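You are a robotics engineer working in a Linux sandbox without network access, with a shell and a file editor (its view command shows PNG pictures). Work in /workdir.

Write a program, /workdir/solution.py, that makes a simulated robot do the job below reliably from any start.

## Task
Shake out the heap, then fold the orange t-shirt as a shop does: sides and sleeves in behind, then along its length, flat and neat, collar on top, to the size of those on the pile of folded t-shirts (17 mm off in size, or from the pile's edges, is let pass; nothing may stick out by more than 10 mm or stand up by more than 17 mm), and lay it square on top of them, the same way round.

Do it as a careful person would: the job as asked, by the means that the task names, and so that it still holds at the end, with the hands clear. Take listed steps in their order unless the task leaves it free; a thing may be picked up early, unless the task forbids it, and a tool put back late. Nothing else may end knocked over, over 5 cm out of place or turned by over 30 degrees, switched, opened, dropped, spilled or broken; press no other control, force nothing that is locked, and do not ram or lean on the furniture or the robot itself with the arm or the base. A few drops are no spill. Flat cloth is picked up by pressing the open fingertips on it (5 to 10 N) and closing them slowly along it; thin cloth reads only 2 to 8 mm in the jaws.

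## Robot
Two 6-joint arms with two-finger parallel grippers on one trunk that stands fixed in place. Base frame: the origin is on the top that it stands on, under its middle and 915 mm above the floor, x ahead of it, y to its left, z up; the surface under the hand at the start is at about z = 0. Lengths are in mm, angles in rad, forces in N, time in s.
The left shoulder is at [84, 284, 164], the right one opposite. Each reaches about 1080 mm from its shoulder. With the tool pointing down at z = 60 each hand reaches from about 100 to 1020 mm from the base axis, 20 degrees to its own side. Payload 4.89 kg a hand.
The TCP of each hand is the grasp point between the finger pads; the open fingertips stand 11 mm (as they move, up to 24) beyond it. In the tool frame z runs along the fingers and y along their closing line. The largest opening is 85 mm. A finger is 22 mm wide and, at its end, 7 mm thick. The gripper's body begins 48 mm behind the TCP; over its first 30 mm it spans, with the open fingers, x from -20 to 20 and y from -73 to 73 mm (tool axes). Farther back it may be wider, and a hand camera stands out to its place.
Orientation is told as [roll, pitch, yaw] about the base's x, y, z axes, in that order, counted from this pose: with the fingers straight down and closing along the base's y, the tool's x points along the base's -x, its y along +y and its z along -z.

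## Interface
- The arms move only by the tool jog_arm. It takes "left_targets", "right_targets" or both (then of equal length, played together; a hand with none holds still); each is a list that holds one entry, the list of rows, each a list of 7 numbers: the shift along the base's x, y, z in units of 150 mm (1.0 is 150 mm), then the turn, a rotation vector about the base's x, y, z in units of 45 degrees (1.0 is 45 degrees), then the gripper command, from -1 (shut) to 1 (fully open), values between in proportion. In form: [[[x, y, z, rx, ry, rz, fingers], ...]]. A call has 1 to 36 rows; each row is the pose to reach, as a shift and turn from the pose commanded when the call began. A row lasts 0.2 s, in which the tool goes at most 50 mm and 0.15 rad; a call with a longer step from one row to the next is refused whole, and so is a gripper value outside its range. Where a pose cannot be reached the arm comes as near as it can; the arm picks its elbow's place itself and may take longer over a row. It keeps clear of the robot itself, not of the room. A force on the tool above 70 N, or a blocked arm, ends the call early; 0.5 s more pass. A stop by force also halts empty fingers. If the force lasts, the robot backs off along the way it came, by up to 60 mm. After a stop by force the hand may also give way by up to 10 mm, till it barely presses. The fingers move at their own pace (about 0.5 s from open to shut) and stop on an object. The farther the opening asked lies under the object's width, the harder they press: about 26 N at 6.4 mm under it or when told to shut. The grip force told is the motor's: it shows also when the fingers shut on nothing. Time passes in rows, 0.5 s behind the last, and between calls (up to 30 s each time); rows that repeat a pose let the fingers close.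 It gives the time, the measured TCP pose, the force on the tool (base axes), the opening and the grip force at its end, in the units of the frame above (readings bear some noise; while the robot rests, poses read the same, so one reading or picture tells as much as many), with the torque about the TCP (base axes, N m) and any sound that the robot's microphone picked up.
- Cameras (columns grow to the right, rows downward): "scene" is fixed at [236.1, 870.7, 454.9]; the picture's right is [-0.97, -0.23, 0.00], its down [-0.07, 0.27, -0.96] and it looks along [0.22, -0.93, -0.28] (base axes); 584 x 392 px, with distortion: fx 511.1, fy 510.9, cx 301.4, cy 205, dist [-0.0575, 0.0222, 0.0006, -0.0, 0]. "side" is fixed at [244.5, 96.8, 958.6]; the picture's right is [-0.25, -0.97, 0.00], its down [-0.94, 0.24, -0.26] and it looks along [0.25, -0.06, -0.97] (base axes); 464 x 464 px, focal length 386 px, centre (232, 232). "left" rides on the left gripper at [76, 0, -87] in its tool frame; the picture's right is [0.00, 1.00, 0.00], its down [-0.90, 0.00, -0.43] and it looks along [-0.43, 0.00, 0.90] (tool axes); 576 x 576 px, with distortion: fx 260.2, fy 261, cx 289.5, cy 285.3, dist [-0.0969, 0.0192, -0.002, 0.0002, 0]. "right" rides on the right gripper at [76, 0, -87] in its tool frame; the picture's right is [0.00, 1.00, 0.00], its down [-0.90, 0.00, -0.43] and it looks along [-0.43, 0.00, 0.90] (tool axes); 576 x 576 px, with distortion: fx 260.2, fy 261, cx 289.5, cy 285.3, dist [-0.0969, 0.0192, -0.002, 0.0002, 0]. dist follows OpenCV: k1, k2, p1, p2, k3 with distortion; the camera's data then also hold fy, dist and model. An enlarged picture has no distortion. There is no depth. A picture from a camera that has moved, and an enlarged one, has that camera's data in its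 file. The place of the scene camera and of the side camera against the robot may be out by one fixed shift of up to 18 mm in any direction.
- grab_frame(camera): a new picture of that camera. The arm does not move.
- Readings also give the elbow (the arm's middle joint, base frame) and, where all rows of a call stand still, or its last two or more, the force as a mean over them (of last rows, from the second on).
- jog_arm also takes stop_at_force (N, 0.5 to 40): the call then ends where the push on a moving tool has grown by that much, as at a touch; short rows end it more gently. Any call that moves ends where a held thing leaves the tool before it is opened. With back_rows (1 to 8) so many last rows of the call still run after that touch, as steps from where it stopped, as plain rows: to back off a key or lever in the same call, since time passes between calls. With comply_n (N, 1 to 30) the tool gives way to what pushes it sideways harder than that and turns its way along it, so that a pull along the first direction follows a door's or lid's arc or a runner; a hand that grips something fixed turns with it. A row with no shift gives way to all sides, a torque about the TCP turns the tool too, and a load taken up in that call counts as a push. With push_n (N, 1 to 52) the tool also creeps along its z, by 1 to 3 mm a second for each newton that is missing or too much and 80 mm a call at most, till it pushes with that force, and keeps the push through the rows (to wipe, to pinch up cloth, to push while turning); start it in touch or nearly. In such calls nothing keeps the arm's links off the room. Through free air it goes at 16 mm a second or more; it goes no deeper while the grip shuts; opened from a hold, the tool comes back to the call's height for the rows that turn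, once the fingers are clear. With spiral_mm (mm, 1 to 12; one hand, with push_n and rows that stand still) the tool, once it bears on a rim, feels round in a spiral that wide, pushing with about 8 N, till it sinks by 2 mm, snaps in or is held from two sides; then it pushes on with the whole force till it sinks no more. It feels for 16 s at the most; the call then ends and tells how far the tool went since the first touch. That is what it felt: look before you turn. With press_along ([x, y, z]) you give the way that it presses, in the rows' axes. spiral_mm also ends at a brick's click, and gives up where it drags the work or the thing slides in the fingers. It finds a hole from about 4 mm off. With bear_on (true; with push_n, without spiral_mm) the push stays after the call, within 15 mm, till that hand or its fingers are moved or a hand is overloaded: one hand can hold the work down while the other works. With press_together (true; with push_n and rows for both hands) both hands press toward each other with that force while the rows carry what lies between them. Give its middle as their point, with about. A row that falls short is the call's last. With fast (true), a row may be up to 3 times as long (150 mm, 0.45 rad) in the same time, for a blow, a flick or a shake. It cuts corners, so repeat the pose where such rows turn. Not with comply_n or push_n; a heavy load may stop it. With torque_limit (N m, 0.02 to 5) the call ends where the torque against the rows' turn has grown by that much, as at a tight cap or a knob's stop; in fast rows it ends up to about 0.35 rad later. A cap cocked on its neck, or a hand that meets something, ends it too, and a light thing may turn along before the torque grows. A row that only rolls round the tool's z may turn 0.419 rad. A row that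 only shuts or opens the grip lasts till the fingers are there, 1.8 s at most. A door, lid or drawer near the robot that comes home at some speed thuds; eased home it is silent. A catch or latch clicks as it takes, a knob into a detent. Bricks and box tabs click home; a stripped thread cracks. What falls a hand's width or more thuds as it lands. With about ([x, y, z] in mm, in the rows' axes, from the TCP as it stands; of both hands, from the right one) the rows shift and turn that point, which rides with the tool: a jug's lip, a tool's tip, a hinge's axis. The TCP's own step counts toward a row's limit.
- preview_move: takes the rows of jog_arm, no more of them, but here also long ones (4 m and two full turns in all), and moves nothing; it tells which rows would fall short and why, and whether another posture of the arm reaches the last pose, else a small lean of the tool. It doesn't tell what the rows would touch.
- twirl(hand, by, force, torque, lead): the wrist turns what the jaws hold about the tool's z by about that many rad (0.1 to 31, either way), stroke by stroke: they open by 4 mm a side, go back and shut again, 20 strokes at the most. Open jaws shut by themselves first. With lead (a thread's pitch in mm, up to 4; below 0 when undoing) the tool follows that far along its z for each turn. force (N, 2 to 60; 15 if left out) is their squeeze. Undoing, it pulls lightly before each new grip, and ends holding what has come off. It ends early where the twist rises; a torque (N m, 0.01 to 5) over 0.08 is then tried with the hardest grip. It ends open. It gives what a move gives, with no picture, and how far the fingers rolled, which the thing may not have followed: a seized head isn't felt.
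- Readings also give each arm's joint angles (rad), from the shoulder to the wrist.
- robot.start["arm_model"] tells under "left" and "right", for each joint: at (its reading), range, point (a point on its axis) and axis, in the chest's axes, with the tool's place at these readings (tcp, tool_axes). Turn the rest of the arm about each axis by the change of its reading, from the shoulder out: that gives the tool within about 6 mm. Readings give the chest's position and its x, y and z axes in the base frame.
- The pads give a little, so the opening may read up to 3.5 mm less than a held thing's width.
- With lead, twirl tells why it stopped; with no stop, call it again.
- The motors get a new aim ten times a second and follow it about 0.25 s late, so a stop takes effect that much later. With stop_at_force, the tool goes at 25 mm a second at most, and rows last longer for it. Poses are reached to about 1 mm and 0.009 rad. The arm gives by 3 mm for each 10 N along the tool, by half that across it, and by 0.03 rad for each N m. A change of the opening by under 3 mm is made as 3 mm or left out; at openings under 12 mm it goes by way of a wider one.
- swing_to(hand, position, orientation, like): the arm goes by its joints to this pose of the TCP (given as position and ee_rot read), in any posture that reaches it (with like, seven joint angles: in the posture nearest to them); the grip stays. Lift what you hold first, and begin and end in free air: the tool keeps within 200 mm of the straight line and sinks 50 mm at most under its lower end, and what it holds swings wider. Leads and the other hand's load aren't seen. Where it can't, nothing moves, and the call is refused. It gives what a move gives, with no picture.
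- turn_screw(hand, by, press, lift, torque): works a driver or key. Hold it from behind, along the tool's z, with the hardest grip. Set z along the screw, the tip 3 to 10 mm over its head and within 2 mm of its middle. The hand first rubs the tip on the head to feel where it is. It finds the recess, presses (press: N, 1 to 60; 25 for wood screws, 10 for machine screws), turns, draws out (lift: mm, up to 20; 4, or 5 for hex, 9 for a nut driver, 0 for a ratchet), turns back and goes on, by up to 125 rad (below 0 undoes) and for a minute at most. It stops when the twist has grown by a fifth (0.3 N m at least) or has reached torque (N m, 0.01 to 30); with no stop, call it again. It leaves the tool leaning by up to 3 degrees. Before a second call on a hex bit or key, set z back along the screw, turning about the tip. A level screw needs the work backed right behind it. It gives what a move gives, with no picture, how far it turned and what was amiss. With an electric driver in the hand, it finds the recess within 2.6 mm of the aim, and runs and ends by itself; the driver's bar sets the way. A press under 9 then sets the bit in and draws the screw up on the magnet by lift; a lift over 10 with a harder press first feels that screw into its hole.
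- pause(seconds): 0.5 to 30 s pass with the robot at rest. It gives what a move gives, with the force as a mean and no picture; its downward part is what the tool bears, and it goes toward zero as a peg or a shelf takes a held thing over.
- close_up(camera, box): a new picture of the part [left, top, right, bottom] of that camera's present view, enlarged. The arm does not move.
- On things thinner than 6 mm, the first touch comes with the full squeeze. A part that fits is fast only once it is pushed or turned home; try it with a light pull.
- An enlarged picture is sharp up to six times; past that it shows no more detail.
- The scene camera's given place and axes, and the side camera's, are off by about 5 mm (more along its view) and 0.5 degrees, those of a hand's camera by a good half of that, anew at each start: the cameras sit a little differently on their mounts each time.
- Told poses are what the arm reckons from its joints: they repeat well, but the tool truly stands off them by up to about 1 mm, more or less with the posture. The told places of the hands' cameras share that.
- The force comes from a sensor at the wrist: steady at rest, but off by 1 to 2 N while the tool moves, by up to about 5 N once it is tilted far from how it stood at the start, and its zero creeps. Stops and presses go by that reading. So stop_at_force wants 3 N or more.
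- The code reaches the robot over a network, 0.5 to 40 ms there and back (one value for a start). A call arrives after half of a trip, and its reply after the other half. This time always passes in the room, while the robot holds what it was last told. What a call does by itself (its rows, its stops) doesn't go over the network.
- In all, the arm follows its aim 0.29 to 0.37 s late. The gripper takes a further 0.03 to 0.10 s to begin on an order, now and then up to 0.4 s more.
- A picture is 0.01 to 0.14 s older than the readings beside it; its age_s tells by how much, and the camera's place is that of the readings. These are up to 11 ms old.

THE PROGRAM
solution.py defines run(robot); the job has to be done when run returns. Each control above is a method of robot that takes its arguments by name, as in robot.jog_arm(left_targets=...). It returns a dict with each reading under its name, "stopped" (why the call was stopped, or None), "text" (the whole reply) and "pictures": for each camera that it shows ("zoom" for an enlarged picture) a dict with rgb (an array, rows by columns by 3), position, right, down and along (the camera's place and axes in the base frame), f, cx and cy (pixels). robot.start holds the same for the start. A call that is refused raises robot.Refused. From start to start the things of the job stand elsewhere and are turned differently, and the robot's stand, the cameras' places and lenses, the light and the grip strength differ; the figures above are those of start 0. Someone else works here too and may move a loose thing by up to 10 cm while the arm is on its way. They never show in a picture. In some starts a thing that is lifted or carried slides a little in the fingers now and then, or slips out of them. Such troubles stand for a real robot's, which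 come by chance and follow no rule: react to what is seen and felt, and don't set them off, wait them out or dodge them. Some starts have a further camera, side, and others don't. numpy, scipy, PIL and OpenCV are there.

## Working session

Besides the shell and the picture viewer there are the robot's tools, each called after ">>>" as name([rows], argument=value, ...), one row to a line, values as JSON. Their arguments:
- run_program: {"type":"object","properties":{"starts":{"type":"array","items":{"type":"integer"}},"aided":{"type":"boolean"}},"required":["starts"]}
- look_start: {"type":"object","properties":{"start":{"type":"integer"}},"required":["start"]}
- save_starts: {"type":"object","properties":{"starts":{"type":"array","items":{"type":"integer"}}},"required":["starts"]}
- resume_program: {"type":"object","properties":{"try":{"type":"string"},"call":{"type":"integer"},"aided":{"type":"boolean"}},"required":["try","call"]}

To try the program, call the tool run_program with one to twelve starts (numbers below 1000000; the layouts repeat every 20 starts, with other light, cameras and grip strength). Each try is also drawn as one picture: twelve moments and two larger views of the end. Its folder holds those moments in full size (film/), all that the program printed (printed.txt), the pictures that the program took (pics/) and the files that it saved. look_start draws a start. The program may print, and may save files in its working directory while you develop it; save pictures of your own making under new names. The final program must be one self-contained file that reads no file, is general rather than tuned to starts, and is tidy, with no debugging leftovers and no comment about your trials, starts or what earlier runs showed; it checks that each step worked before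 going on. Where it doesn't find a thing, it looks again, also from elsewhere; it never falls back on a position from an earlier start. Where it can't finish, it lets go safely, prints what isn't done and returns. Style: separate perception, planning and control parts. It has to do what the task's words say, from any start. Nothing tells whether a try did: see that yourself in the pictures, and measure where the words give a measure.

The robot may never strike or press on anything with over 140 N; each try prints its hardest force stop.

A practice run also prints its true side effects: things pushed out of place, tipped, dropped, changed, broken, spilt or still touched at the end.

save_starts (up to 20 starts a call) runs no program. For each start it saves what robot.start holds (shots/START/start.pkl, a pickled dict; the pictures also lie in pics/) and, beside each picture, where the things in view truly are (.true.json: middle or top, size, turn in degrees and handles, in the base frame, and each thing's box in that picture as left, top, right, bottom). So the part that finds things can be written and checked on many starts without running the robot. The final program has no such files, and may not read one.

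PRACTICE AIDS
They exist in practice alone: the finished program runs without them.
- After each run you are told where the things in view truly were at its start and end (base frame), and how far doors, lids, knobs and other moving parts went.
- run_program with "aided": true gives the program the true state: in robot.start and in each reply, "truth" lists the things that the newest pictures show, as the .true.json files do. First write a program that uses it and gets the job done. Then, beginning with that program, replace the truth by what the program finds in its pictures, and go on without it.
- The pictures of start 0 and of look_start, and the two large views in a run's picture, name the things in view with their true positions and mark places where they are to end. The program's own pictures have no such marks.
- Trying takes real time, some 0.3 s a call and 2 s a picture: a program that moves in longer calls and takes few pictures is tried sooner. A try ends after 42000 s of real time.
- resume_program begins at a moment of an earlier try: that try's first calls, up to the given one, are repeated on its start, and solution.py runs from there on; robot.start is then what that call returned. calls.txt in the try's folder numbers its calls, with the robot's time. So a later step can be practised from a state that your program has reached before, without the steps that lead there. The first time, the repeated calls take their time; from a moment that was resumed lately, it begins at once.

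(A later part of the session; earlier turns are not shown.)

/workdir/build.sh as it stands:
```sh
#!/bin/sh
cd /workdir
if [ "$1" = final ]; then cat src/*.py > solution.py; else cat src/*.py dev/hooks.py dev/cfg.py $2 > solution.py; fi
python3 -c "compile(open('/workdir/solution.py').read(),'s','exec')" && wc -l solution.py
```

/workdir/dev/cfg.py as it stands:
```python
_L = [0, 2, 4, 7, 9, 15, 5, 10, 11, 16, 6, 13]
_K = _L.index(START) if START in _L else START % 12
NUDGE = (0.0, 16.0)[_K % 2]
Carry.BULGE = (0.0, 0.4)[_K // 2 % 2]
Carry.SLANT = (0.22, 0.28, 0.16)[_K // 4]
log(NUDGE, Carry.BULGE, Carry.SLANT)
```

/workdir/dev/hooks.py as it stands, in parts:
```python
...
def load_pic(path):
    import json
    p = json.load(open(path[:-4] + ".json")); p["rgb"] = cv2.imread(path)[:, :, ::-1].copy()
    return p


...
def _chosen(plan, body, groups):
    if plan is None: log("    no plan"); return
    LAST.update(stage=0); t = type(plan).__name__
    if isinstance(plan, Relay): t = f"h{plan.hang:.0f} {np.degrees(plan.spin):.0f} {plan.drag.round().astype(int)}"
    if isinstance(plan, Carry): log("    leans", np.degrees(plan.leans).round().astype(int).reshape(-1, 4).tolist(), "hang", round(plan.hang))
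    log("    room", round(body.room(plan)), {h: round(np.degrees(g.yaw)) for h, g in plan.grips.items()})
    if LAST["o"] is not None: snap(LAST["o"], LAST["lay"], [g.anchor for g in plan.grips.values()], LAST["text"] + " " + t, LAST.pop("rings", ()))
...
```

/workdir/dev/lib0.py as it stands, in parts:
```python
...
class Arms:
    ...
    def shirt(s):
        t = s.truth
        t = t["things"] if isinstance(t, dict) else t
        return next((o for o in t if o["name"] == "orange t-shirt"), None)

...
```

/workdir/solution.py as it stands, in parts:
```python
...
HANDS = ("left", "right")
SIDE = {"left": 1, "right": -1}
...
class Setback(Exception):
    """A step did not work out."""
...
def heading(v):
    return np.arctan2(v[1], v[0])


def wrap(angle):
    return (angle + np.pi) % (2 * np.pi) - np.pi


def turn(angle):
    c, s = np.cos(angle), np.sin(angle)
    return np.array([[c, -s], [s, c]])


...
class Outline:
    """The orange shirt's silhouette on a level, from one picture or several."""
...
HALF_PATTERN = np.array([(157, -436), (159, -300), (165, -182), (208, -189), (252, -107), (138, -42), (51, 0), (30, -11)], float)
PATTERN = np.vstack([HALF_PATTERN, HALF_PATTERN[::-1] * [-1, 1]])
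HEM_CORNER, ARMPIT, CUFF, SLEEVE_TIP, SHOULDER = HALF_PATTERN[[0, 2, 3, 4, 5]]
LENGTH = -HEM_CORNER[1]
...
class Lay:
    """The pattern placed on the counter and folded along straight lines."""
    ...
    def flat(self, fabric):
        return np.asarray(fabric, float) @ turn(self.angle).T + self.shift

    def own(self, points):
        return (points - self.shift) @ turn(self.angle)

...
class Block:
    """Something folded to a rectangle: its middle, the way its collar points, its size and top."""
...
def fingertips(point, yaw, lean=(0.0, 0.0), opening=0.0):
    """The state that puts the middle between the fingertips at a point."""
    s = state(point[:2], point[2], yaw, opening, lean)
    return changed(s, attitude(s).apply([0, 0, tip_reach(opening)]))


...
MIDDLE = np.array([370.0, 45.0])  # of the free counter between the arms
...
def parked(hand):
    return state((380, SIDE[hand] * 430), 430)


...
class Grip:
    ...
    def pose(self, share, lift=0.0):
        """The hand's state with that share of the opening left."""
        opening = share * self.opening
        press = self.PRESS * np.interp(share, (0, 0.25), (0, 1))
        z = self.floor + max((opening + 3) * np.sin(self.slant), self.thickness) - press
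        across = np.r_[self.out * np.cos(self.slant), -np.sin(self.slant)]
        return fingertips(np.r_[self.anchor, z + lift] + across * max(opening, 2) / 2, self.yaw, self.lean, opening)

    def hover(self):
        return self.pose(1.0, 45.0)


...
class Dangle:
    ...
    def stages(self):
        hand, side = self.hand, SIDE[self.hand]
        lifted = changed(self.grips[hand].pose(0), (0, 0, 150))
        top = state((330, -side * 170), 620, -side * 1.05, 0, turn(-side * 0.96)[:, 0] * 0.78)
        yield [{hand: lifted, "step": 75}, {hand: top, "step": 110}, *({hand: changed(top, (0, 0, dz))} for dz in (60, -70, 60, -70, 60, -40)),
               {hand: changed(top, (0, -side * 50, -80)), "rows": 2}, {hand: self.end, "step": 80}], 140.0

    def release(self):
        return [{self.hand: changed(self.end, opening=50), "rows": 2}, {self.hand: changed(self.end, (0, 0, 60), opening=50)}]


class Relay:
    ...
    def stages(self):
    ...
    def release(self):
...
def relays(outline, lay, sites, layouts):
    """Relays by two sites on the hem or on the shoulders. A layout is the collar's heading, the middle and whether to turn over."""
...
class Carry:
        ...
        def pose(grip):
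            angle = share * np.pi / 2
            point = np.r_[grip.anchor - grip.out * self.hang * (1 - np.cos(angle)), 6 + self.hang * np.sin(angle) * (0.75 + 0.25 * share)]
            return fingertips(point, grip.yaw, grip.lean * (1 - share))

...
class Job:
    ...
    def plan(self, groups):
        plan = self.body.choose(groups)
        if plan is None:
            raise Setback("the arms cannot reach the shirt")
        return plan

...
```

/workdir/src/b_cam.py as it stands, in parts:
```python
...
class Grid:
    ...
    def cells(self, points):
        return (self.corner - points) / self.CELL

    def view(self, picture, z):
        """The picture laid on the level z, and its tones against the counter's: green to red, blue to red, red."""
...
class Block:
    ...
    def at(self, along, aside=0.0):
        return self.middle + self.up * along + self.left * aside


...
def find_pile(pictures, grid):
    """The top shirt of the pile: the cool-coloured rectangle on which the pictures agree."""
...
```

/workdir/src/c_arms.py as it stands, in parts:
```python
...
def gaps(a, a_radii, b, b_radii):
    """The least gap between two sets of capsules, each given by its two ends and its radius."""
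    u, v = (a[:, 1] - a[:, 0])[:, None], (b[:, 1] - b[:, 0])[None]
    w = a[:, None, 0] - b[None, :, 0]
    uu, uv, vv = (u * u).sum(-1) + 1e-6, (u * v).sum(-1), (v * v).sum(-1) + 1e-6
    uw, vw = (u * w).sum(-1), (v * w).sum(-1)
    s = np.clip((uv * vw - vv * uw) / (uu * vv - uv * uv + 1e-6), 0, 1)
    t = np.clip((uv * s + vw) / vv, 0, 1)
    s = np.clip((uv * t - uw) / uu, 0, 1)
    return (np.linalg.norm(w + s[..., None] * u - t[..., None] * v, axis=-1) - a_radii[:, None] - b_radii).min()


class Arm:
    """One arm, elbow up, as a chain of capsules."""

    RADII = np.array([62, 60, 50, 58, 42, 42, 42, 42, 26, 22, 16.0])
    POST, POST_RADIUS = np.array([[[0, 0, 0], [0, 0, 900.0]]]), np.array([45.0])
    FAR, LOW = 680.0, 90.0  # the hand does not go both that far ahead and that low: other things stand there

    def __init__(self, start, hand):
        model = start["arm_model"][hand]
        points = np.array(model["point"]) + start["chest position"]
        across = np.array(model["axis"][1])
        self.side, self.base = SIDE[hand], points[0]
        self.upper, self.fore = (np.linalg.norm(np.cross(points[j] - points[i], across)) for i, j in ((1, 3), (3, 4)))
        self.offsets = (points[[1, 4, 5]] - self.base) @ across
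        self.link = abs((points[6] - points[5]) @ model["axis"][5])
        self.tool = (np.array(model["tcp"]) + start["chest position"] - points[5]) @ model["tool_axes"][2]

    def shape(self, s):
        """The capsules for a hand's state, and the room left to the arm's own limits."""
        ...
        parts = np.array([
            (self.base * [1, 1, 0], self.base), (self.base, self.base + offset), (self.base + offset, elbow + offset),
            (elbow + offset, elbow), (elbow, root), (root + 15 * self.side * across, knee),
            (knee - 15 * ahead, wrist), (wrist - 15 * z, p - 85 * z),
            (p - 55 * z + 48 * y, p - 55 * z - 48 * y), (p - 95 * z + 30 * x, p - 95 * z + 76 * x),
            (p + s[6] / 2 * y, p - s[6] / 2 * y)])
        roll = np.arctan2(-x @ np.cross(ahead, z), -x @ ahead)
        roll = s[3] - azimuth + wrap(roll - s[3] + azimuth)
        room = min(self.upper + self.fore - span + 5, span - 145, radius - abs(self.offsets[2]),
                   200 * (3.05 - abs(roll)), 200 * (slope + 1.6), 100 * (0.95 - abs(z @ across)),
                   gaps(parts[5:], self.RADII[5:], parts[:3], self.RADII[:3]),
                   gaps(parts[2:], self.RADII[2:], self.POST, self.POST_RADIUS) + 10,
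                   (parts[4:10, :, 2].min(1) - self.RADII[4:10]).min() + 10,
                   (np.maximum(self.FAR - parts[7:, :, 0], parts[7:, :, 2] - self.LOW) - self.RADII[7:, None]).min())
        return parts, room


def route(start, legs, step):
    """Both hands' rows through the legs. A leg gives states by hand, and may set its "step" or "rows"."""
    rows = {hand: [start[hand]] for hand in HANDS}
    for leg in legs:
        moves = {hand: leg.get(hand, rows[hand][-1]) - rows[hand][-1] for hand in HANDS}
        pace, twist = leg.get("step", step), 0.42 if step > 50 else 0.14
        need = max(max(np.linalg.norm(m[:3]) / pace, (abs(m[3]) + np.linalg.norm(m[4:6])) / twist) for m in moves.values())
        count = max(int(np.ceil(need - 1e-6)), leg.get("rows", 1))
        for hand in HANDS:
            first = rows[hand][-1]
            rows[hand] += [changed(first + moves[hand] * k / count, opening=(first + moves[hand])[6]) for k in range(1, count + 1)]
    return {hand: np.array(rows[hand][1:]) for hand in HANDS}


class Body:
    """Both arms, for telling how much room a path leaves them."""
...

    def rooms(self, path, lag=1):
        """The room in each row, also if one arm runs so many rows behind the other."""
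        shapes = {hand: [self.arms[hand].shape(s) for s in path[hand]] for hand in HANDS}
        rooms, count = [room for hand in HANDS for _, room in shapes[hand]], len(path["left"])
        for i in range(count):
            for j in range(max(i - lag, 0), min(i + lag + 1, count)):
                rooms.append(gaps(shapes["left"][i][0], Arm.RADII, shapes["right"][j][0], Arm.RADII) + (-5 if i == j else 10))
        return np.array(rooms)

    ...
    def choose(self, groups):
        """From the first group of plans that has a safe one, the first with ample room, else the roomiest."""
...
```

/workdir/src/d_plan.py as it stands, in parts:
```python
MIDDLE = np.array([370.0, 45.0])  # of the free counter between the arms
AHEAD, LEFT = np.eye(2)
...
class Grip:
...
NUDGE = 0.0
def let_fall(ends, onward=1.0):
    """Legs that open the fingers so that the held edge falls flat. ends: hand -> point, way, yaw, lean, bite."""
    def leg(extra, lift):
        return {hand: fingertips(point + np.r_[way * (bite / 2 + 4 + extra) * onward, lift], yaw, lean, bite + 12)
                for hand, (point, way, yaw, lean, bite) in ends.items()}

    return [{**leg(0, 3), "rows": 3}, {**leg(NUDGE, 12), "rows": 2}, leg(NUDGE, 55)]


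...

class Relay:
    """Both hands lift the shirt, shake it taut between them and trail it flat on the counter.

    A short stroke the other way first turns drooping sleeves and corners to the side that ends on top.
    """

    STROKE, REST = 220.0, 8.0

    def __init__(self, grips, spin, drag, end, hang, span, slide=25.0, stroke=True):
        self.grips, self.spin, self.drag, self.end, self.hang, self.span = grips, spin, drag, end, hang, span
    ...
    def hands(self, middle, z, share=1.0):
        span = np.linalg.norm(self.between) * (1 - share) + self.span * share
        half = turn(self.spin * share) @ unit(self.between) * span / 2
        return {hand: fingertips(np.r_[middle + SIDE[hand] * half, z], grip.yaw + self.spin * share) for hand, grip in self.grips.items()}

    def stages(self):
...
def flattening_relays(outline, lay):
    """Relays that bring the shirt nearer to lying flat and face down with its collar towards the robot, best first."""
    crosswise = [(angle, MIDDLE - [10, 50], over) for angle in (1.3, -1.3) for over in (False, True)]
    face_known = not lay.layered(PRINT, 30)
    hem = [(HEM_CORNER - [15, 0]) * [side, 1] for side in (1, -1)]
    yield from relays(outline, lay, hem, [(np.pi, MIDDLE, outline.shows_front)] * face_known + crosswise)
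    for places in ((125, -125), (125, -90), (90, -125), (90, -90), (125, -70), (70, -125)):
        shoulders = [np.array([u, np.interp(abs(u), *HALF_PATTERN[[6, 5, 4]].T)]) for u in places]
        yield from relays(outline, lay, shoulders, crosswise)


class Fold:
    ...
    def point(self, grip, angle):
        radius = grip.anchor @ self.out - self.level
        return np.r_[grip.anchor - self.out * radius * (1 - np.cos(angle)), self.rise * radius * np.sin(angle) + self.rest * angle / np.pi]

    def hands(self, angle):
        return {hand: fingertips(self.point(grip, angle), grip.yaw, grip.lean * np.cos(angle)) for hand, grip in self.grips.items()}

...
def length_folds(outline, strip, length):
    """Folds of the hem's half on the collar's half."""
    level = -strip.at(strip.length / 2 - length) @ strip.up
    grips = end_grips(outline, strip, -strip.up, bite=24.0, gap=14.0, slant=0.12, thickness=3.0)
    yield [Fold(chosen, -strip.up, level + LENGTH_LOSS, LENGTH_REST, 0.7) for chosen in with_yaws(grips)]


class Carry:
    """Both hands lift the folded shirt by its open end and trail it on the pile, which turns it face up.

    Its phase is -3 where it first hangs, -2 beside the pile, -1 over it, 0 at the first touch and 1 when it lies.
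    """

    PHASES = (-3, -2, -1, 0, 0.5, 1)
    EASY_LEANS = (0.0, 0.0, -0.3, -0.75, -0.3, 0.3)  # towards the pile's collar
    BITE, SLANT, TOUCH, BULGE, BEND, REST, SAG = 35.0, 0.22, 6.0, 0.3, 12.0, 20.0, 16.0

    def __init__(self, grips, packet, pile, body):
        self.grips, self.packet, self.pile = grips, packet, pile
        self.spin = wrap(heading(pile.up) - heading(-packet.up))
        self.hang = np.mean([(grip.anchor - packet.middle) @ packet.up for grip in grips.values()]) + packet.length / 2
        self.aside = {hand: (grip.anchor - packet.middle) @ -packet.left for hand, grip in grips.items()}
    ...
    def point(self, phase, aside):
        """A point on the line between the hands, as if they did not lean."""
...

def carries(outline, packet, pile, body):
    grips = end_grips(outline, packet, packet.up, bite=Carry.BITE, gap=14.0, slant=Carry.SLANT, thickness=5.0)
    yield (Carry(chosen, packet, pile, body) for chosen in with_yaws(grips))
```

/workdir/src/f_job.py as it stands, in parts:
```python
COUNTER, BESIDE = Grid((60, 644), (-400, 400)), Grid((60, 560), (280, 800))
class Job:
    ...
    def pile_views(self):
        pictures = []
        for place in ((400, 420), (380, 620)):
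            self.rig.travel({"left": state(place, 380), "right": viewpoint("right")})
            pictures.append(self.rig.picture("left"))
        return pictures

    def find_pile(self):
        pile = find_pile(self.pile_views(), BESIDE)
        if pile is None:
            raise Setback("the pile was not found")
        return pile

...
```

```bash
cd /workdir && cat > dev/why.py <<'E'
# helpers for offline plan analysis: exec after solution.py
import pickle,os,inspect
def load(S=6):
    st=pickle.load(open(f'/workdir/shots/{S}/start.pkl','rb')); return Body(st)
_src=open('/workdir/src/c_arms.py').read()
_a=_src[_src.index('class Arm:'):_src.index('def route')].replace('class Arm:','class Arm2:').replace('room = min(self.upper','room = (self.upper')
exec(_a)
NAMES='far near axis roll slope wrist2 self post table ahead'.split()
def why(body,plan):
    start={hand: plan.grips[hand].hover() if hand in plan.grips else parked(hand) for hand in HANDS}
    legs=[{}, {hand: grip.pose(1.0) for hand, grip in plan.grips.items()}]+[leg for stage,_ in plan.stages() for leg in stage]+plan.release()
    path=route(start,[{h:l[h] for h in HANDS if h in l} for l in legs],90.0); best=(1e9,)
    for i in range(len(path['left'])):
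        P={}
        for h in HANDS:
            P[h],r=Arm2.shape(body.arms[h],path[h][i]); k=int(np.argmin(r))
            best=min(best,(round(r[k]),f"{h} {NAMES[k]} row {i}/{len(path[h])} {path[h][i][:3].round()} yaw {np.degrees(path[h][i][3]):.0f}"))
        g=gaps(P['left'],Arm.RADII,P['right'],Arm.RADII)-5
        if g<best[0]:
            ij=min((gaps(P['left'][a:a+1],Arm.RADII[a:a+1],P['right'][b:b+1],Arm.RADII[b:b+1]),a,b) for a in range(11) for b in range(11))[1:]
            best=(round(g),f"arms {ij} row {i}/{len(path[h])} {path['left'][i][:3].round()} {path['right'][i][:3].round()}")
    return best
class Ideal:
    def __init__(s,lay,front=False): s.lay,s.shows_front=lay,front
    def depth(s,P):
        P=np.asarray(P,float); return np.array([cv2.pointPolygonTest(PATTERN.astype(np.float32),tuple(map(float,p)),True) for p in s.lay.own(P.reshape(-1,2))]).reshape(P.shape[:-1])
    rim=Outline.rim
def lay_at(angle,middle):
    l=Lay(angle-np.pi/2,(0,0)); l.shift=np.array(middle,float)-l.flat((0,-LENGTH/2)); return l
E
cat > /tmp/t8.py <<'E'
import os; os.chdir('/tmp')
exec(open('/workdir/solution.py').read()); exec(open('/workdir/dev/why.py').read())
b=load(); hem=[(HEM_CORNER - [15, 0]) * [side, 1] for side in (1, -1)]
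for ang,front in ((1.3,0),(1.3,1),(-1.3,0),(-1.3,1),(np.pi,0),(0,1)):
    l=lay_at(ang,MIDDLE-[10,50] if abs(ang)==1.3 else MIDDLE); o=Ideal(l,bool(front)); print('--',ang,front)
    for g in relays(o,l,hem,[(np.pi,MIDDLE,front)]): print('  ',max(why(b,p) for p in g))
l=lay_at(np.pi,MIDDLE); o=Ideal(l,True); print('-- to crosswise')
for g in relays(o,l,hem,[(a,MIDDLE-[10,50],ov) for a in (1.3,-1.3) for ov in (0,1)]): print('  ',g[0].drag.round(1),round(g[0].spin,1),max(why(b,p) for p in g))
E
python3 /tmp/t8.py
```

```text
-- 1.3 0
   (3, 'right near row 1/39 [ 165. -176.   23.] yaw -16')
-- 1.3 1
   (24, 'left ahead row 36/39 [582. 188.  35.] yaw -90')
-- -1.3 0
   (12, 'left near row 1/39 [165. 166.  23.] yaw 16')
-- -1.3 1
   (24, 'left ahead row 36/39 [582. 188.  35.] yaw 90')
-- 3.141592653589793 0
   (16, 'left ahead row 0/39 [586. 187.  68.] yaw 90')
-- 0 1
   (-2, 'left near row 1/39 [154. 187.  23.] yaw 90')
-- to crosswise
   [-0.3 -1. ] -1.8 (8, 'right far row 26/39 [287. 267. 460.] yaw -16')
   [-0.3 -1. ] 1.3 (-45, 'right far row 26/39 [563. 191. 460.] yaw 164')
   [-0.3  1. ] 1.8 (0, 'left far row 26/39 [ 287. -277.  460.] yaw 16')
   [-0.3  1. ] -1.3 (-51, 'left far row 26/39 [ 563. -201.  460.] yaw 16')
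```

```bash
cd /workdir && python3 - <<'E'
p='/workdir/src/d_plan.py'; s=open(p).read()
s=s.replace('''        return {hand: fingertips(np.r_[middle + SIDE[hand] * half, z], grip.yaw + self.spin * share) for hand, grip in self.grips.items()}
''','''        return {hand: reaching(hand, np.r_[middle + SIDE[hand] * half, z], grip.yaw + self.spin * share) for hand, grip in self.grips.items()}
''')
s=s.replace('''class Relay:
''','''def reaching(hand, point, yaw):
    """The state for fingertips at a point; high up on the other arm's side, the hand leans to reach it."""
    lean = np.interp(-SIDE[hand] * point[1], (80, 280), (0, 0.45)) * np.interp(point[2], (100, 400), (0, 1))
    return fingertips(point, yaw, lean * np.array([0.4, -SIDE[hand]]))


class Relay:
''')
s=s.replace("[(angle, MIDDLE - [10, 50], over) for angle in (1.3, -1.3) for over in (False, True)]","[(side * 1.42, np.array([MIDDLE[0], side * 15]), over) for side in (1, -1) for over in (False, True)]")
open(p,'w').write(s)
E
./build.sh; cat > /tmp/t8.py <<'E'
import os; os.chdir('/tmp')
exec(open('/workdir/solution.py').read()); exec(open('/workdir/dev/why.py').read())
b=load(); hem=[(HEM_CORNER - [15, 0]) * [side, 1] for side in (1, -1)]
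for ang,front in ((1.42,0),(1.42,1),(-1.42,0),(-1.42,1)):
  for da,dm in ((0,(0,0)),(-.12,(-15,-25)),(.12,(15,25))):
    sd=np.sign(ang); l=lay_at(ang+da*sd,np.array([370,15*sd])+np.array(dm)*[1,sd]); o=Ideal(l,bool(front))
    print(ang,front,da,[max(why(b,p) for p in g) for g in relays(o,l,hem,[(np.pi,MIDDLE,front)])])
l=lay_at(np.pi,MIDDLE); o=Ideal(l,True); print('-- to crosswise')
cw=[(side * 1.42, np.array([MIDDLE[0], side * 15]), over) for side in (1, -1) for over in (False, True)]
for g in relays(o,l,hem,cw): print('  ',g[0].drag.round(1),round(g[0].spin,1),max(why(b,p) for p in g))
sh=[np.array([u, np.interp(abs(u), *HALF_PATTERN[[6, 5, 4]].T)]) for u in (125,-125)]
for ang in (-0.8,0.8):
  l=lay_at(ang,(330,40*np.sign(ang))); o=Ideal(l,True); print('-- shoulders',ang)
  for g in relays(o,l,sh,cw): print('  ',g[0].drag.round(1),round(g[0].spin,1),max(why(b,p) for p in g))
E
python3 /tmp/t8.py
```

```text
1151 solution.py
1.42 0 0 [(16, 'right near row 1/39 [ 197. -178.   23.] yaw -9')]
1.42 0 -0.12 [(-3, 'right near row 1/39 [ 160. -181.   23.] yaw -16')]
1.42 0 0.12 [(24, 'left ahead row 36/39 [582. 188.  35.] yaw 90')]
1.42 1 0 [(24, 'left ahead row 36/39 [582. 188.  35.] yaw -90')]
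1.42 1 -0.12 [(24, 'arms (8, 1) row 0/39 [ 160. -181.   68.] [ 434. -256.   68.]')]
1.42 1 0.12 [(24, 'left ahead row 36/39 [582. 188.  35.] yaw -90')]
-1.42 0 0 [(16, 'left near row 1/39 [197. 178.  23.] yaw 9')]
-1.42 0 -0.12 [(-3, 'left near row 1/39 [160. 181.  23.] yaw 16')]
-1.42 0 0.12 [(24, 'left ahead row 36/39 [582. 188.  35.] yaw -90')]
-1.42 1 0 [(24, 'left ahead row 36/39 [582. 188.  35.] yaw 90')]
-1.42 1 -0.12 [(24, 'arms (1, 8) row 0/39 [434. 256.  68.] [160. 181.  68.]')]
-1.42 1 0.12 [(24, 'left ahead row 36/39 [582. 188.  35.] yaw 90')]
-- to crosswise
   [-0.2 -1. ] -1.7 (16, 'left ahead row 0/39 [586. 187.  68.] yaw 90')
   [-0.2 -1. ] 1.4 (-5, 'right far row 13/39 [518.  36. 555.] yaw 171')
   [-0.2  1. ] 1.7 (16, 'left ahead row 0/39 [586. 187.  68.] yaw -90')
   [-0.2  1. ] -1.4 (-5, 'left far row 13/39 [518. -36. 555.] yaw 9')
-- shoulders -0.8
   [0.2 1. ] 2.2 (1, 'arms (9, 2) row 23/39 [ 198. -268.  184.] [ 448. -308.  184.]')
   [0.2 1. ] 2.2 (45, 'arms (9, 2) row 23/39 [ 206. -220.  184.] [ 456. -259.  184.]')
   [0.2 1. ] -0.9 (20, 'left far row 10/34 [ 478. -109.  519.] yaw -9')
   [0.2 1. ] -0.9 (24, 'left far row 13/39 [486. -61. 519.] yaw -9')
   [ 0.2 -1. ] -0.6 (16, 'arms (2, 9) row 23/39 [448. 289. 184.] [198. 249. 184.]')
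   [ 0.2 -1. ] -0.6 (45, 'arms (2, 9) row 23/39 [456. 259. 184.] [206. 220. 184.]')
   [ 0.2 -1. ] 2.5 (19, 'right far row 13/39 [478.  91. 519.] yaw 9')
   [ 0.2 -1. ] 2.5 (24, 'right far row 13/39 [486.  61. 519.] yaw 9')
-- shoulders 0.8
   [0.2 1. ] 0.6 (1, 'arms (9, 2) row 23/39 [ 198. -268.  184.] [ 448. -308.  184.]')
   [0.2 1. ] 0.6 (45, 'arms (9, 2) row 23/39 [ 206. -220.  184.] [ 456. -259.  184.]')
   [0.2 1. ] -2.5 (20, 'left far row 13/39 [ 478. -109.  519.] yaw -9')
   [0.2 1. ] -2.5 (24, 'left far row 13/39 [486. -61. 519.] yaw -9')
   [ 0.2 -1. ] -2.2 (16, 'arms (2, 9) row 23/39 [448. 289. 184.] [198. 249. 184.]')
   [ 0.2 -1. ] -2.2 (45, 'arms (2, 9) row 23/39 [456. 259. 184.] [206. 220. 184.]')
   [ 0.2 -1. ] 0.9 (19, 'right far row 10/36 [478.  91. 519.] yaw 9')
   [ 0.2 -1. ] 0.9 (24, 'right far row 13/39 [486.  61. 519.] yaw 9')
```

```bash
cd /workdir && sed -i 's/(side \* 1.42, np.array(\[MIDDLE\[0\], side \* 15\]), over)/(side * 1.47, np.array([MIDDLE[0], side * 35]), over)/' src/d_plan.py && ./build.sh && python3 dev/mock.py 6 -40; python3 dev/mock.py 16 0 front | tail -22
```

```text
1151 solution.py
0.0 0.4 0.16
pile [274. 503.] -0.9 186 236 32.0 []
    room 57 {'right': -41}
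  v1 s6 v1  Dangle
    room 31 {'left': 39, 'right': 0}
  v2 s6 v2  h320 -2 [-1  0]
    room 20 {'left': -40, 'right': -40}
  v3 s6 v3 m882 b189 s80 f0 h380 34 [0 1]
    room 23 {'left': -6, 'right': -6}
  v4 s6 v4 m1656 b3 s2 f0 h416 96 [1 0]
    sides [158, 160, 162, 164, 200, 182] [159, 161, 161, 165, 200, 181]
    room 20 {'left': 0, 'right': 0}
  v5 s6 v5 m1656 b3 s2 f0 side 1 93 Fold
    sides [93, 93, 93, 93, 93, 95] [156, 160, 160, 164, 200, 178]
    room 47 {'left': 0, 'right': 0}
  v6 s6 v6  side -1 93 Fold
    widths [187, 187, 187, 189, 187, 189]
    no plan
SETBACK the arms cannot reach the shirt
Not done: the arms cannot reach the shirt
clock 84 calls 39 cpu 5
    room 57 {'left': 43}
  v13 s16 v13 m948 b104 s189 f1 Dangle
    room 35 {'right': -39, 'left': 0}
  v14 s16 v14  h320 2 [-1  0]
    no plan
    room 57 {'left': 43}
  v15 s16 v15 m948 b104 s189 f1 Dangle
    room 35 {'right': -39, 'left': 0}
  v16 s16 v16  h320 2 [-1  0]
    no plan
    room 57 {'left': 43}
  v17 s16 v17 m948 b104 s189 f1 Dangle
    room 35 {'right': -39, 'left': 0}
  v18 s16 v18  h320 2 [-1  0]
    no plan
    room 57 {'left': 43}
  v19 s16 v19 m948 b104 s189 f1 Dangle
    room 35 {'right': -39, 'left': 0}
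  v20 s16 v20  h320 2 [-1  0]
SETBACK the shirt does not lie flat
Not done: the shirt does not lie flat
clock 249 calls 106 cpu 9
```

```bash
cd /workdir && sed -i 's/FAR, LOW = 680.0/FAR, LOW = 686.0/' src/c_arms.py && sed -i 's/MIDDLE = np.array(\[370.0, 45.0\])/MIDDLE = np.array([365.0, 45.0])/; s/np.array(\[MIDDLE\[0\], side \* 35\])/np.array([MIDDLE[0] + 5, side * 35])/' src/d_plan.py && ./build.sh && cat > /tmp/t9.py <<'E'
import os,time,json,glob; os.chdir('/tmp')
exec(open('/workdir/solution.py').read()); exec(open('/workdir/dev/why.py').read())
b=load(); Carry.SLANT=0.22; Carry.BULGE=0.3
class Rect:
    def __init__(s,k): s.k=k
    def depth(s,P):
        d=np.asarray(P)-s.k.middle; return np.minimum(s.k.length/2-10-d@s.k.up,np.minimum(s.k.length/2+d@s.k.up,s.k.width/2-abs(d@s.k.left)))
    rim=Outline.rim
for hem in (565,583,600,610):
    k=Block(np.array([hem-218.,45]),-AHEAD,184,436); print('hem',hem,[max(why(b,p) for p in g) for g in length_folds(Rect(k),k,226)])
for collar in (125,135,147):
    k=Block(np.array([collar+113.,45]),-AHEAD,184,226); pile=Block(np.array([290.,515]),AHEAD,182,226,41)
    print('collar',collar,[why(b,p) for g in carries(Rect(k),k,pile,b) for p in g])
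k=Block(np.array([260.,45]),-AHEAD,184,226)
for c,a in (((299,514),5),((306,584),23),((273,518),-19),((284,533),-13),((300,500),-10),((270,503),1),((360,621),-4),((283,502),-10),((275,532),23),((285,510),13),((268,498),-20),((268,498),24)):
    pile=Block(np.array(c,float),turn(np.radians(a))[:,0],182,226,41); t=time.time(); p=b.choose(carries(Rect(k),k,pile,b))
    if p is None: print(c,a,[why(b,p) for g in carries(Rect(k),k,pile,b) for p in g]); continue
    br=[]
    for ph in (-1.5,-1,-.3,0,.25):
        edges=np.array([(p.point(ph,s),p.point(min(ph,0),s)-[0,0,p.hang]) for s in (92,-92)]); br.append(round(gaps(b.arms['left'].shape(p.hands(ph)['left'])[0][:3],Arm.RADII[:3],edges,np.zeros(2))))
    print(c,a,[round(np.degrees(g.yaw)) for g in p.grips.values()],why(b,p)[0],br,np.degrees(p.leans).round().astype(int).reshape(-1,4)[1:].tolist(),round(time.time()-t,1))
E
python3 /tmp/t9.py
```

```text
1151 solution.py
hem 565 [(42, 'left ahead row 0/15 [564. 116.  68.] yaw -90')]
hem 583 [(24, 'left ahead row 0/15 [582. 116.  68.] yaw -90')]
hem 600 [(7, 'left ahead row 0/15 [599. 116.  68.] yaw -90')]
hem 610 [(-3, 'left ahead row 1/15 [609. 116.  23.] yaw -90')]
collar 125 [(3, 'arms (1, 8) row 24/29 [328. 591. 108.] [328. 432. 105.]'), (-3, 'arms (7, 9) row 0/29 [140. 116.  70.] [140. -26.  70.]'), (-3, 'arms (9, 7) row 4/29 [242. 116. 163.] [242. -26. 163.]'), (-49, 'arms (9, 9) row 0/29 [140. 116.  70.] [140. -26.  70.]')]
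collar 135 [(3, 'arms (1, 8) row 24/29 [328. 591. 108.] [328. 432. 105.]'), (-3, 'arms (7, 9) row 0/29 [150. 116.  70.] [150. -26.  70.]'), (-3, 'arms (9, 7) row 4/29 [252. 116. 163.] [252. -26. 163.]'), (-49, 'arms (9, 9) row 0/29 [150. 116.  70.] [150. -26.  70.]')]
collar 147 [(3, 'arms (1, 8) row 24/29 [328. 591. 108.] [328. 432. 105.]'), (-3, 'arms (7, 9) row 0/29 [162. 116.  70.] [162. -26.  70.]'), (-3, 'arms (9, 7) row 4/29 [264. 116. 163.] [264. -26. 163.]'), (-49, 'arms (9, 9) row 0/29 [162. 116.  70.] [162. -26.  70.]')]
(299, 514) 5 [-90, 90] 24 [112, 113, 49, 25, 48] [[0, 0, 0, 0], [-17, 0, -17, 26], [-43, 0, -34, 17], [-17, 0, -17, 17], [17, 0, 17, 34]] 0.2
(306, 584) 23 [(7, 'right far row 17/31 [282. 482. 267.] yaw 113'), (-3, 'arms (7, 9) row 0/31 [162. 116.  70.] [162. -26.  70.]'), (-3, 'arms (9, 7) row 4/31 [264. 116. 163.] [264. -26. 163.]'), (-49, 'arms (9, 9) row 0/33 [162. 116.  70.] [162. -26.  70.]')]
(273, 518) -19 [(-42, 'arms (2, 6) row 25/29 [346. 576.  83.] [298. 438.  84.]'), (-42, 'arms (2, 6) row 25/29 [346. 576.  83.] [298. 438.  84.]'), (-42, 'arms (2, 6) row 25/29 [346. 576.  83.] [298. 438.  84.]'), (-49, 'arms (9, 9) row 0/29 [162. 116.  70.] [162. -26.  70.]')]
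(284, 533) -13 [(-52, 'arms (2, 7) row 25/29 [348. 587.  84.] [314. 439.  80.]'), (-52, 'arms (2, 7) row 25/29 [348. 587.  84.] [314. 439.  80.]'), (-55, 'arms (2, 7) row 28/29 [353. 596. 137.] [322. 439. 137.]'), (-55, 'arms (2, 7) row 28/29 [353. 596. 137.] [322. 439. 137.]')]
(300, 500) -10 [(-6, 'arms (2, 7) row 25/29 [361. 558.  84.] [335. 408.  80.]'), (-6, 'arms (2, 7) row 25/29 [361. 558.  84.] [335. 408.  80.]'), (-19, 'arms (2, 7) row 28/29 [365. 567. 137.] [343. 408. 137.]'), (-49, 'arms (9, 9) row 0/30 [162. 116.  70.] [162. -26.  70.]')]
(270, 503) 1 [(-21, 'arms (1, 8) row 24/29 [306. 580. 108.] [310. 421. 105.]'), (-21, 'arms (1, 8) row 24/29 [306. 580. 108.] [310. 421. 105.]'), (-31, 'arms (2, 7) row 28/29 [321. 581. 137.] [330. 421. 137.]'), (-49, 'arms (9, 9) row 0/29 [162. 116.  70.] [162. -26.  70.]')]
(360, 621) -4 [(8, 'right far row 15/31 [359. 536. 268.] yaw 86'), (-3, 'arms (7, 9) row 0/31 [162. 116.  70.] [162. -26.  70.]'), (-3, 'arms (9, 7) row 4/31 [264. 116. 163.] [264. -26. 163.]'), (-49, 'arms (9, 9) row 0/31 [162. 116.  70.] [162. -26.  70.]')]
(283, 502) -10 [(-25, 'arms (2, 7) row 28/29 [354. 568. 140.] [326. 410. 137.]'), (-25, 'arms (2, 7) row 28/29 [354. 568. 140.] [326. 410. 137.]'), (-39, 'arms (2, 7) row 28/29 [348. 569. 137.] [326. 410. 137.]'), (-49, 'arms (9, 9) row 0/30 [162. 116.  70.] [162. -26.  70.]')]
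(275, 532) 23 [(12, 'arms (1, 8) row 23/29 [268. 610. 132.] [328. 466. 130.]'), (-3, 'arms (7, 9) row 0/29 [162. 116.  70.] [162. -26.  70.]'), (-3, 'arms (9, 7) row 4/29 [264. 116. 163.] [264. -26. 163.]'), (-49, 'arms (9, 9) row 0/29 [162. 116.  70.] [162. -26.  70.]')]
(285, 510) 13 [-90, 90] 20 [100, 101, 39, 14, 35] [[0, 0, 0, 0], [-17, 0, -17, 26], [-43, 9, -34, 26], [-17, 0, -17, 17], [17, 0, 17, 34]] 1.4
(268, 498) -20 [(-50, 'arms (2, 6) row 25/29 [342. 554.  83.] [292. 418.  84.]'), (-50, 'arms (2, 6) row 25/29 [342. 554.  83.] [292. 418.  84.]'), (-93, 'arms (2, 7) row 28/29 [343. 550. 137.] [295. 400. 137.]'), (-93, 'arms (2, 7) row 28/29 [343. 550. 137.] [295. 400. 137.]')]
(268, 498) 24 [(2, 'arms (1, 8) row 23/29 [262. 577. 132.] [321. 434. 130.]'), (-3, 'arms (7, 9) row 0/29 [162. 116.  70.] [162. -26.  70.]'), (-3, 'arms (9, 7) row 4/29 [264. 116. 163.] [264. -26. 163.]'), (-49, 'arms (9, 9) row 0/31 [162. 116.  70.] [162. -26.  70.]')]
```

```bash
cd /workdir && python3 - <<'E'
p='/workdir/src/b_cam.py'; s=open(p).read()
s+='''

def things_round(pile, pictures, grid):
    """Points on whatever stands beyond the pile, as high as a hand that works there: no picture shows bare counter behind them."""
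    beyond = (grid.points - pile.middle) @ pile.up > pile.length / 2 + 8
    points = []
    for z in (105.0, 130.0, 155.0):
        views = [grid.view(picture, z) for picture in pictures]
        filled = beyond & np.all([seen & (abs(tones) > [0.25, 0.45, 1.0]).any(-1) for _, tones, seen in views], 0)
        filled = ndi.binary_opening(filled, np.ones((5, 5)))
        points += [(*point, z) for point in grid.points[filled & ~ndi.binary_erosion(filled)][::2]]
    return np.reshape(points, (-1, 3))


'''
open(p,'w').write(s.replace("\n\n\n\n\ndef things_round","\n\n\ndef things_round"))
p='/workdir/src/c_arms.py'; s=open(p).read()
s=s.replace('''        self.link = abs(''','''        self.things = np.zeros((0, 3))
        self.link = abs(''')
s=s.replace('''- self.RADII[7:, None]).min())
''','''- self.RADII[7:, None]).min(),
                   gaps(parts[6:], self.RADII[6:], np.stack([self.things] * 2, 1), 0.0) + 8)
''')
s=s.replace("- a_radii[:, None] - b_radii).min()","- a_radii[:, None] - b_radii).min(initial=np.inf)")
s=s.replace('''    def rooms(self, path, lag=1):''','''    def avoid(self, points):
        for arm in self.arms.values():
            arm.things = points

    def rooms(self, path, lag=1):''')
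open(p,'w').write(s)
p='/workdir/dev/why.py'; s=open(p).read()
open(p,'w').write(s.replace("table ahead'","table ahead things'").replace("round(r[k])","round(min(r[k],999))"))
p='/workdir/src/d_plan.py'; s=open(p).read()
i=s.index("    PHASES = (-3"); j=s.index("def carries(")
s=s[:i]+'''    PHASES = np.r_[-3:-0.9:0.5, -0.6, -0.3, 0:1.01:0.125]
    BITE, SLANT, TOUCH, BULGE, BEND, REST, SAG = 35.0, 0.22, 6.0, 0.3, 12.0, 20.0, 16.0

    def __init__(self, grips, packet, pile, body):
        self.grips, self.packet, self.pile = grips, packet, pile
        self.spin = wrap(heading(pile.up) - heading(-packet.up))
        self.hang = np.mean([(grip.anchor - packet.middle) @ packet.up for grip in grips.values()]) + packet.length / 2
        self.aside = {hand: (grip.anchor - packet.middle) @ -packet.left for hand, grip in grips.items()}
        self.places = np.array([packet.at(-packet.length / 2), pile.middle + [30, -170], pile.at(5), pile.at(self.TOUCH - packet.length / 2)])
        leans = [self.fit_leans(body, 1.0, np.zeros((2, 2)), 5)]
        for phase in self.PHASES[-2::-1]:
            leans.insert(0, self.fit_leans(body, phase, leans[0], 3))
        self.path = [{hand: self.hand(hand, phase, lean) for hand, lean in zip(HANDS, pair)} for phase, pair in zip(self.PHASES, leans)]

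    def turned(self, phase):
        return self.spin * np.interp(phase, (-3, -1), (0, 1))

    def point(self, phase, aside):
        """A point on the line between the hands, as if they did not lean."""
        place = [np.interp(phase, (-3, -2, -1, 0), part) for part in self.places.T] + turn(self.turned(phase)) @ -self.packet.left * aside
        if phase <= 0:
            return np.r_[place, self.pile.top + self.hang + np.interp(phase, (-0.3, 0), (22, 0))]
        shares = np.array([phase, 1 - phase])
        onward, up = (1 - self.BULGE) * shares + self.BULGE * np.sin(shares * np.pi / 2)
        return np.r_[place + self.pile.up * onward * (self.hang - self.TOUCH - self.BEND), self.pile.top + self.REST + up * (self.hang - self.REST)]

    def hand(self, hand, phase, lean):
        point = self.point(phase, self.aside[hand])
        point[:2] -= self.pile.up * self.SAG * np.sin(lean[0]) * np.interp(phase, (0, 1), (1, 0))
        return fingertips(point, self.grips[hand].yaw + self.turned(phase), turn(heading(self.pile.up)) @ lean)

    def fit_leans(self, body, phase, near, spread):
        """Small leans, near the given ones, that keep the arms clear of each other, of things and of the hanging shirt."""
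        easy = np.interp(phase, (-2, 0, 1), (0, -0.75, 0))
        edges = np.array([(self.point(phase, aside), self.point(min(phase, 0), aside) - [0, 0, self.hang])
                          for aside in (self.packet.width / 2, -self.packet.width / 2)])
        options = {hand: [] for hand in HANDS}
        for (hand, start), step in itertools.product(zip(HANDS, near), itertools.product(range(-spread, spread + 1), repeat=2)):
            lean = start + 0.1 * np.array(step)
            poses = [self.hand(hand, phase, lean)]
            if phase == 1:
                poses += [leg[hand] for leg in self.opening({hand: poses[0]})[::2]]
            shapes, rooms = zip(*map(body.arms[hand].shape, poses))
            brush = min(gaps(shapes[0][:3], Arm.RADII[:3], edges, 15.0), 0)
            cost = (lean - (easy, 0)) ** 2 @ (1, 2) + 0.005 * np.dot(step, step) + body.strain(min(rooms)) + brush ** 2 / 300
            options[hand].append((cost, lean, shapes))
        best, least = None, np.inf
        for left, right in sorted(itertools.product(*options.values()), key=lambda pair: pair[0][0] + pair[1][0])[:1500]:
            if left[0] + right[0] > least:
                break
            cost = left[0] + right[0] + body.strain(min(gaps(a, Arm.RADII, b, Arm.RADII) for a, b in zip(left[2], right[2])) - 5)
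            if cost < least:
                best, least = (left[1], right[1]), cost
        return best

    def rising(self, share):
        def pose(grip):
            angle = share * np.pi / 2
            point = np.r_[grip.anchor - grip.out * self.hang * (1 - np.cos(angle)), 6 + self.hang * np.sin(angle) * (0.75 + 0.25 * share)]
            return fingertips(point, grip.yaw, grip.lean * (1 - share))

        return {hand: pose(grip) for hand, grip in self.grips.items()}

    def opening(self, states):
        return let_fall({hand: (self.point(1, self.aside[hand]) + [0, 0, 3], self.pile.up, s[3], s[4:6], self.BITE) for hand, s in states.items()}, 0.35)

    def stages(self):
        yield [*map(self.rising, np.linspace(0, 1, 6)[1:]), self.path[0]], 40.0
        yield self.path[1:5] + [{**leg, "step": 20} for leg in self.path[5:7]], 40.0
        yield [{**self.path[7], "step": 15}] + self.path[8:], 30.0

    def release(self):
        return self.opening(self.path[-1])


'''+s[j:]
s=s.replace("leg(NUDGE, 55)]","leg(NUDGE, 45)]")
open(p,'w').write(s)
p='/workdir/src/c_arms.py'; s=open(p).read()
s=s.replace('''    def rooms(self, path, lag=1):''','''    def strain(self, room):
        return max(self.AMPLE + 4 - room, 0) ** 2 / 100

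    def rooms(self, path, lag=1):''')
open(p,'w').write(s)
p='/workdir/src/f_job.py'; s=open(p).read()
s=s.replace('''        pile = find_pile(self.pile_views(), BESIDE)
        if pile is None:
            raise Setback("the pile was not found")
''','''        pictures = self.pile_views()
        pile = find_pile(pictures, BESIDE)
        if pile is None:
            raise Setback("the pile was not found")
        self.body.avoid(things_round(pile, pictures, BESIDE))
''')
open(p,'w').write(s)
p='/workdir/dev/hooks.py'; s=open(p).read()
s=s.replace('''np.degrees(plan.leans).round().astype(int).reshape(-1, 4).tolist()''','''[np.degrees(np.r_[plan.path[k]["left"][4:6], plan.path[k]["right"][4:6]]).round().astype(int).tolist() for k in (4, 7, 11, -1)]''')
open(p,'w').write(s)
E
./build.sh; ls runs/010_start6/pics | head -8 | tr '\n' ' '
cat > /tmp/t10.py <<'E'
import os,glob; os.chdir('/tmp')
exec(open('/workdir/solution.py').read())
ims=[]
for S in (0,2,16,7,9,11):
    pics=[load_pic(f) for f in sorted(glob.glob(f'/workdir/runs/010_start{S}/pics/*_left.png'))[1:3]]
    pile=find_pile(pics,BESIDE); P=things_round(pile,pics,BESIDE); im=cv2.resize(BESIDE.view(pics[0],150.)[0][:,:,::-1],None,fx=2,fy=2)
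    for p in P: cv2.circle(im,tuple((BESIDE.cells(p[:2])[::-1]*2).astype(int).tolist()),1,{105:(255,0,0),130:(0,255,255),155:(0,0,255)}[int(p[2])],-1)
    ims.append(im[:300]); print(S,len(P),P[P[:,0].argmin()],pile.middle.round(),round(pile.width),round(pile.length)); np.save(f'/tmp/things{S}.npy',P)
cv2.imwrite('/tmp/m.png',np.vstack([np.hstack(ims[:3]),np.hstack(ims[3:])]))
E
python3 /tmp/t10.py
```

```text
1178 solution.py
000_left.json 000_left.png 000_right.json 000_right.png 000_scene.json 000_scene.png 000_side.json 000_side.png 0 862 [426. 544. 155.] [293. 515.] 181 226
2 878 [366. 314. 155.] [274. 515.] 181 229
16 883 [430. 526. 155.] [277. 532.] 181 227
7 741 [434. 658. 155.] [310. 507.] 182 231
9 1040 [428. 528. 155.] [288. 514.] 180 226
11 1022 [432. 542. 155.] [284. 504.] 180 226
```

View /tmp/m.png

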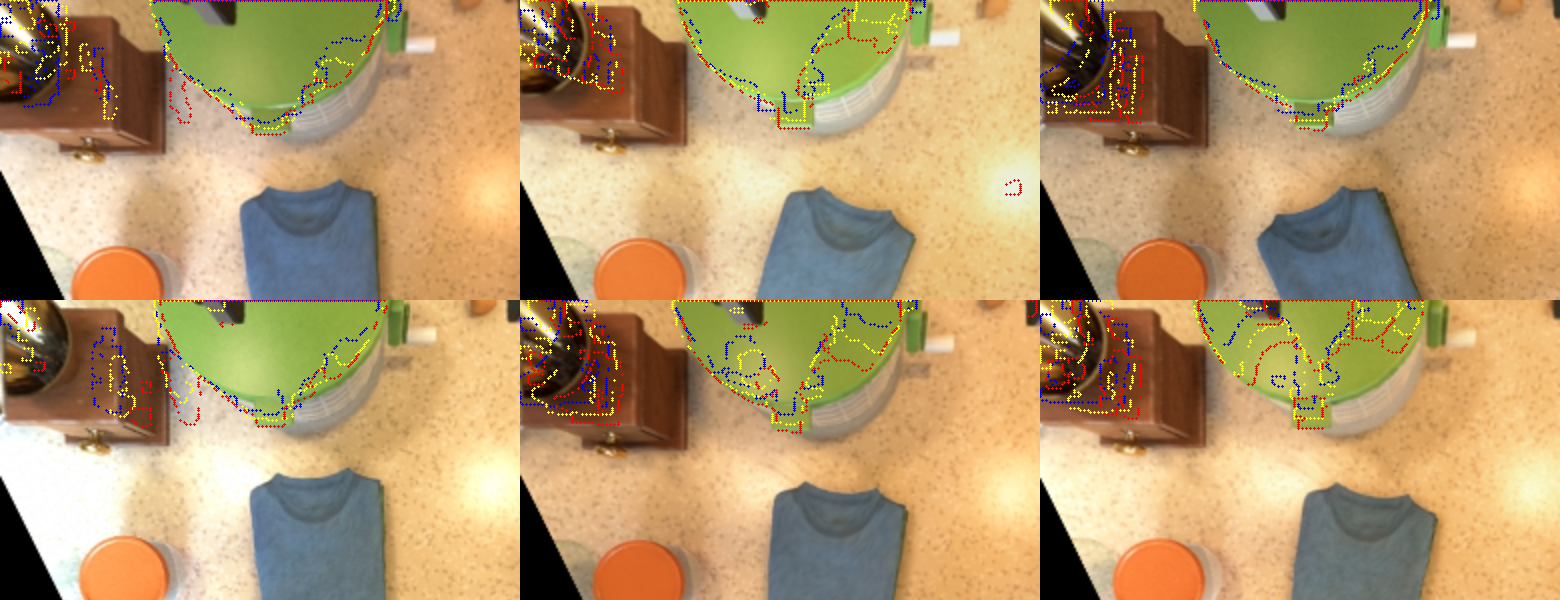

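```bash
cd /workdir && python3 - <<'E'
p='/workdir/src/b_cam.py'; s=open(p).read()
i=s.index("    beyond = (grid.points")
s=s[:i]+'''    along, aside = np.moveaxis((grid.points - pile.middle) @ np.c_[pile.up, pile.left], -1, 0)
    beyond = (along > pile.length / 2 + 8) & (along < pile.length / 2 + 150) & (abs(aside) < pile.width / 2 + 40)
    points = []
    for z in (110.0, 150.0):
        views = [grid.view(picture, z) for picture in pictures]
        foreign = [seen & ((abs(tones[..., 0] - 0.4 * tones[..., 1]) > 0.17) | (tones[..., 2] < -1)) for _, tones, seen in views]
        filled = ndi.binary_opening(np.all(foreign, 0), np.ones((5, 5)))
        points += [(*point, z) for point in grid.points[beyond & filled & ~ndi.binary_erosion(filled, border_value=1)][::2]]
    return np.reshape(points, (-1, 3))


'''
open(p,'w').write(s)
s=open('/tmp/t10.py').read().replace("{105:(255,0,0),130:(0,255,255),155:(0,0,255)}","{110:(255,0,0),150:(0,0,255)}"); open('/tmp/t10.py','w').write(s)
s=open('/tmp/t9.py').read()
s=s[:s.index("for hem in")]+"b.avoid(np.vstack([np.load('/tmp/things16.npy'),np.load('/tmp/things2.npy')])[::2])\n"+s[s.index("k=Block(np.array([260"):]
s=s.replace("for ph in (-1.5,-1,-.3,0,.25):","for n in (3,4,6,7,9):\n        ph=p.PHASES[n]").replace("p.hands(ph)['left']","p.path[n]['left']").replace("np.degrees(p.leans).round().astype(int).reshape(-1,4)[1:].tolist()","[np.degrees(np.r_[p.path[n]['left'][4:6],p.path[n]['right'][4:6]]).round().astype(int).tolist() for n in (4,7,11,-1)]").replace("[why(b,p) for g in carries(Rect(k),k,pile,b) for p in g]","why(b,next(next(carries(Rect(k),k,pile,b))))")
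open('/tmp/t9.py','w').write(s)
E
./build.sh; python3 /tmp/t10.py; python3 /tmp/t9.py
```

```text
1179 solution.py
0 208 [430. 546. 150.] [293. 515.] 181 226
2 117 [436. 542. 150.] [274. 515.] 181 229
16 106 [434. 544. 150.] [277. 532.] 181 227
7 214 [436. 542. 150.] [310. 507.] 182 231
9 178 [430. 532. 150.] [288. 514.] 180 226
11 140 [434. 544. 150.] [284. 504.] 180 226
(299, 514) 5 [-90, 90] 26 [121, 126, 54, 22, 46] [[-29, -2, -19, 21], [-40, -3, -36, 14], [-23, -2, -19, 16], [0, 0, -1, 11]] 2.0
(306, 584) 23 (4, 'right things row 27/30 [387. 533.  84.] yaw 113')
(273, 518) -19 [-90, 90] 20 [78, 93, 47, 31, 32] [[-27, 9, -23, 20], [-41, 20, -38, 31], [-16, 6, -31, 17], [9, 9, -14, 11]] 6.6
(284, 533) -13 [-90, 90] 22 [92, 112, 61, 40, 48] [[-28, 6, -18, 22], [-39, 9, -42, 21], [-17, 4, -25, 18], [6, -1, -9, 14]] 6.5
(300, 500) -10 [-90, 90] 25 [117, 116, 57, 29, 50] [[-28, 5, -20, 21], [-39, 7, -38, 18], [-17, 3, -22, 10], [23, -4, -5, 7]] 1.6
(270, 503) 1 [-90, 90] 25 [85, 89, 24, 10, 16] [[-29, 0, -17, 17], [-52, 11, -40, 16], [-17, 0, -23, 11], [0, 0, -6, 6]] 1.6
(360, 621) -4 (-15, 'right things row 29/31 [417. 536.  95.] yaw 86')
(283, 502) -10 [-90, 90] 26 [88, 92, 42, 19, 35] [[-23, 4, -15, 14], [-39, 13, -37, 24], [-17, 3, -27, 11], [11, -2, -10, 8]] 1.7
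(275, 532) 23 [-90, 90] 24 [98, 116, 35, 15, 27] [[-26, -11, -9, 21], [-41, -5, -38, 15], [-21, -9, -20, 17], [0, 0, 2, 26]] 1.7
(285, 510) 13 [-90, 90] 26 [108, 114, 35, 13, 27] [[-28, -6, -16, 20], [-46, -5, -39, 15], [-22, -5, -21, 13], [0, 0, -3, 11]] 1.7
(268, 498) -20 [-90, 90] 18 [74, 81, 33, 13, 19] [[-27, 10, -30, 17], [-38, 14, -48, 18], [-16, 6, -32, 12], [7, 3, -16, 6]] 6.7
(268, 498) 24 [-90, 90] 26 [95, 97, 22, 15, 16] [[-26, -12, -15, 19], [-51, 2, -41, 7], [-21, -9, -17, 11], [0, 0, -7, 16]] 1.6
```

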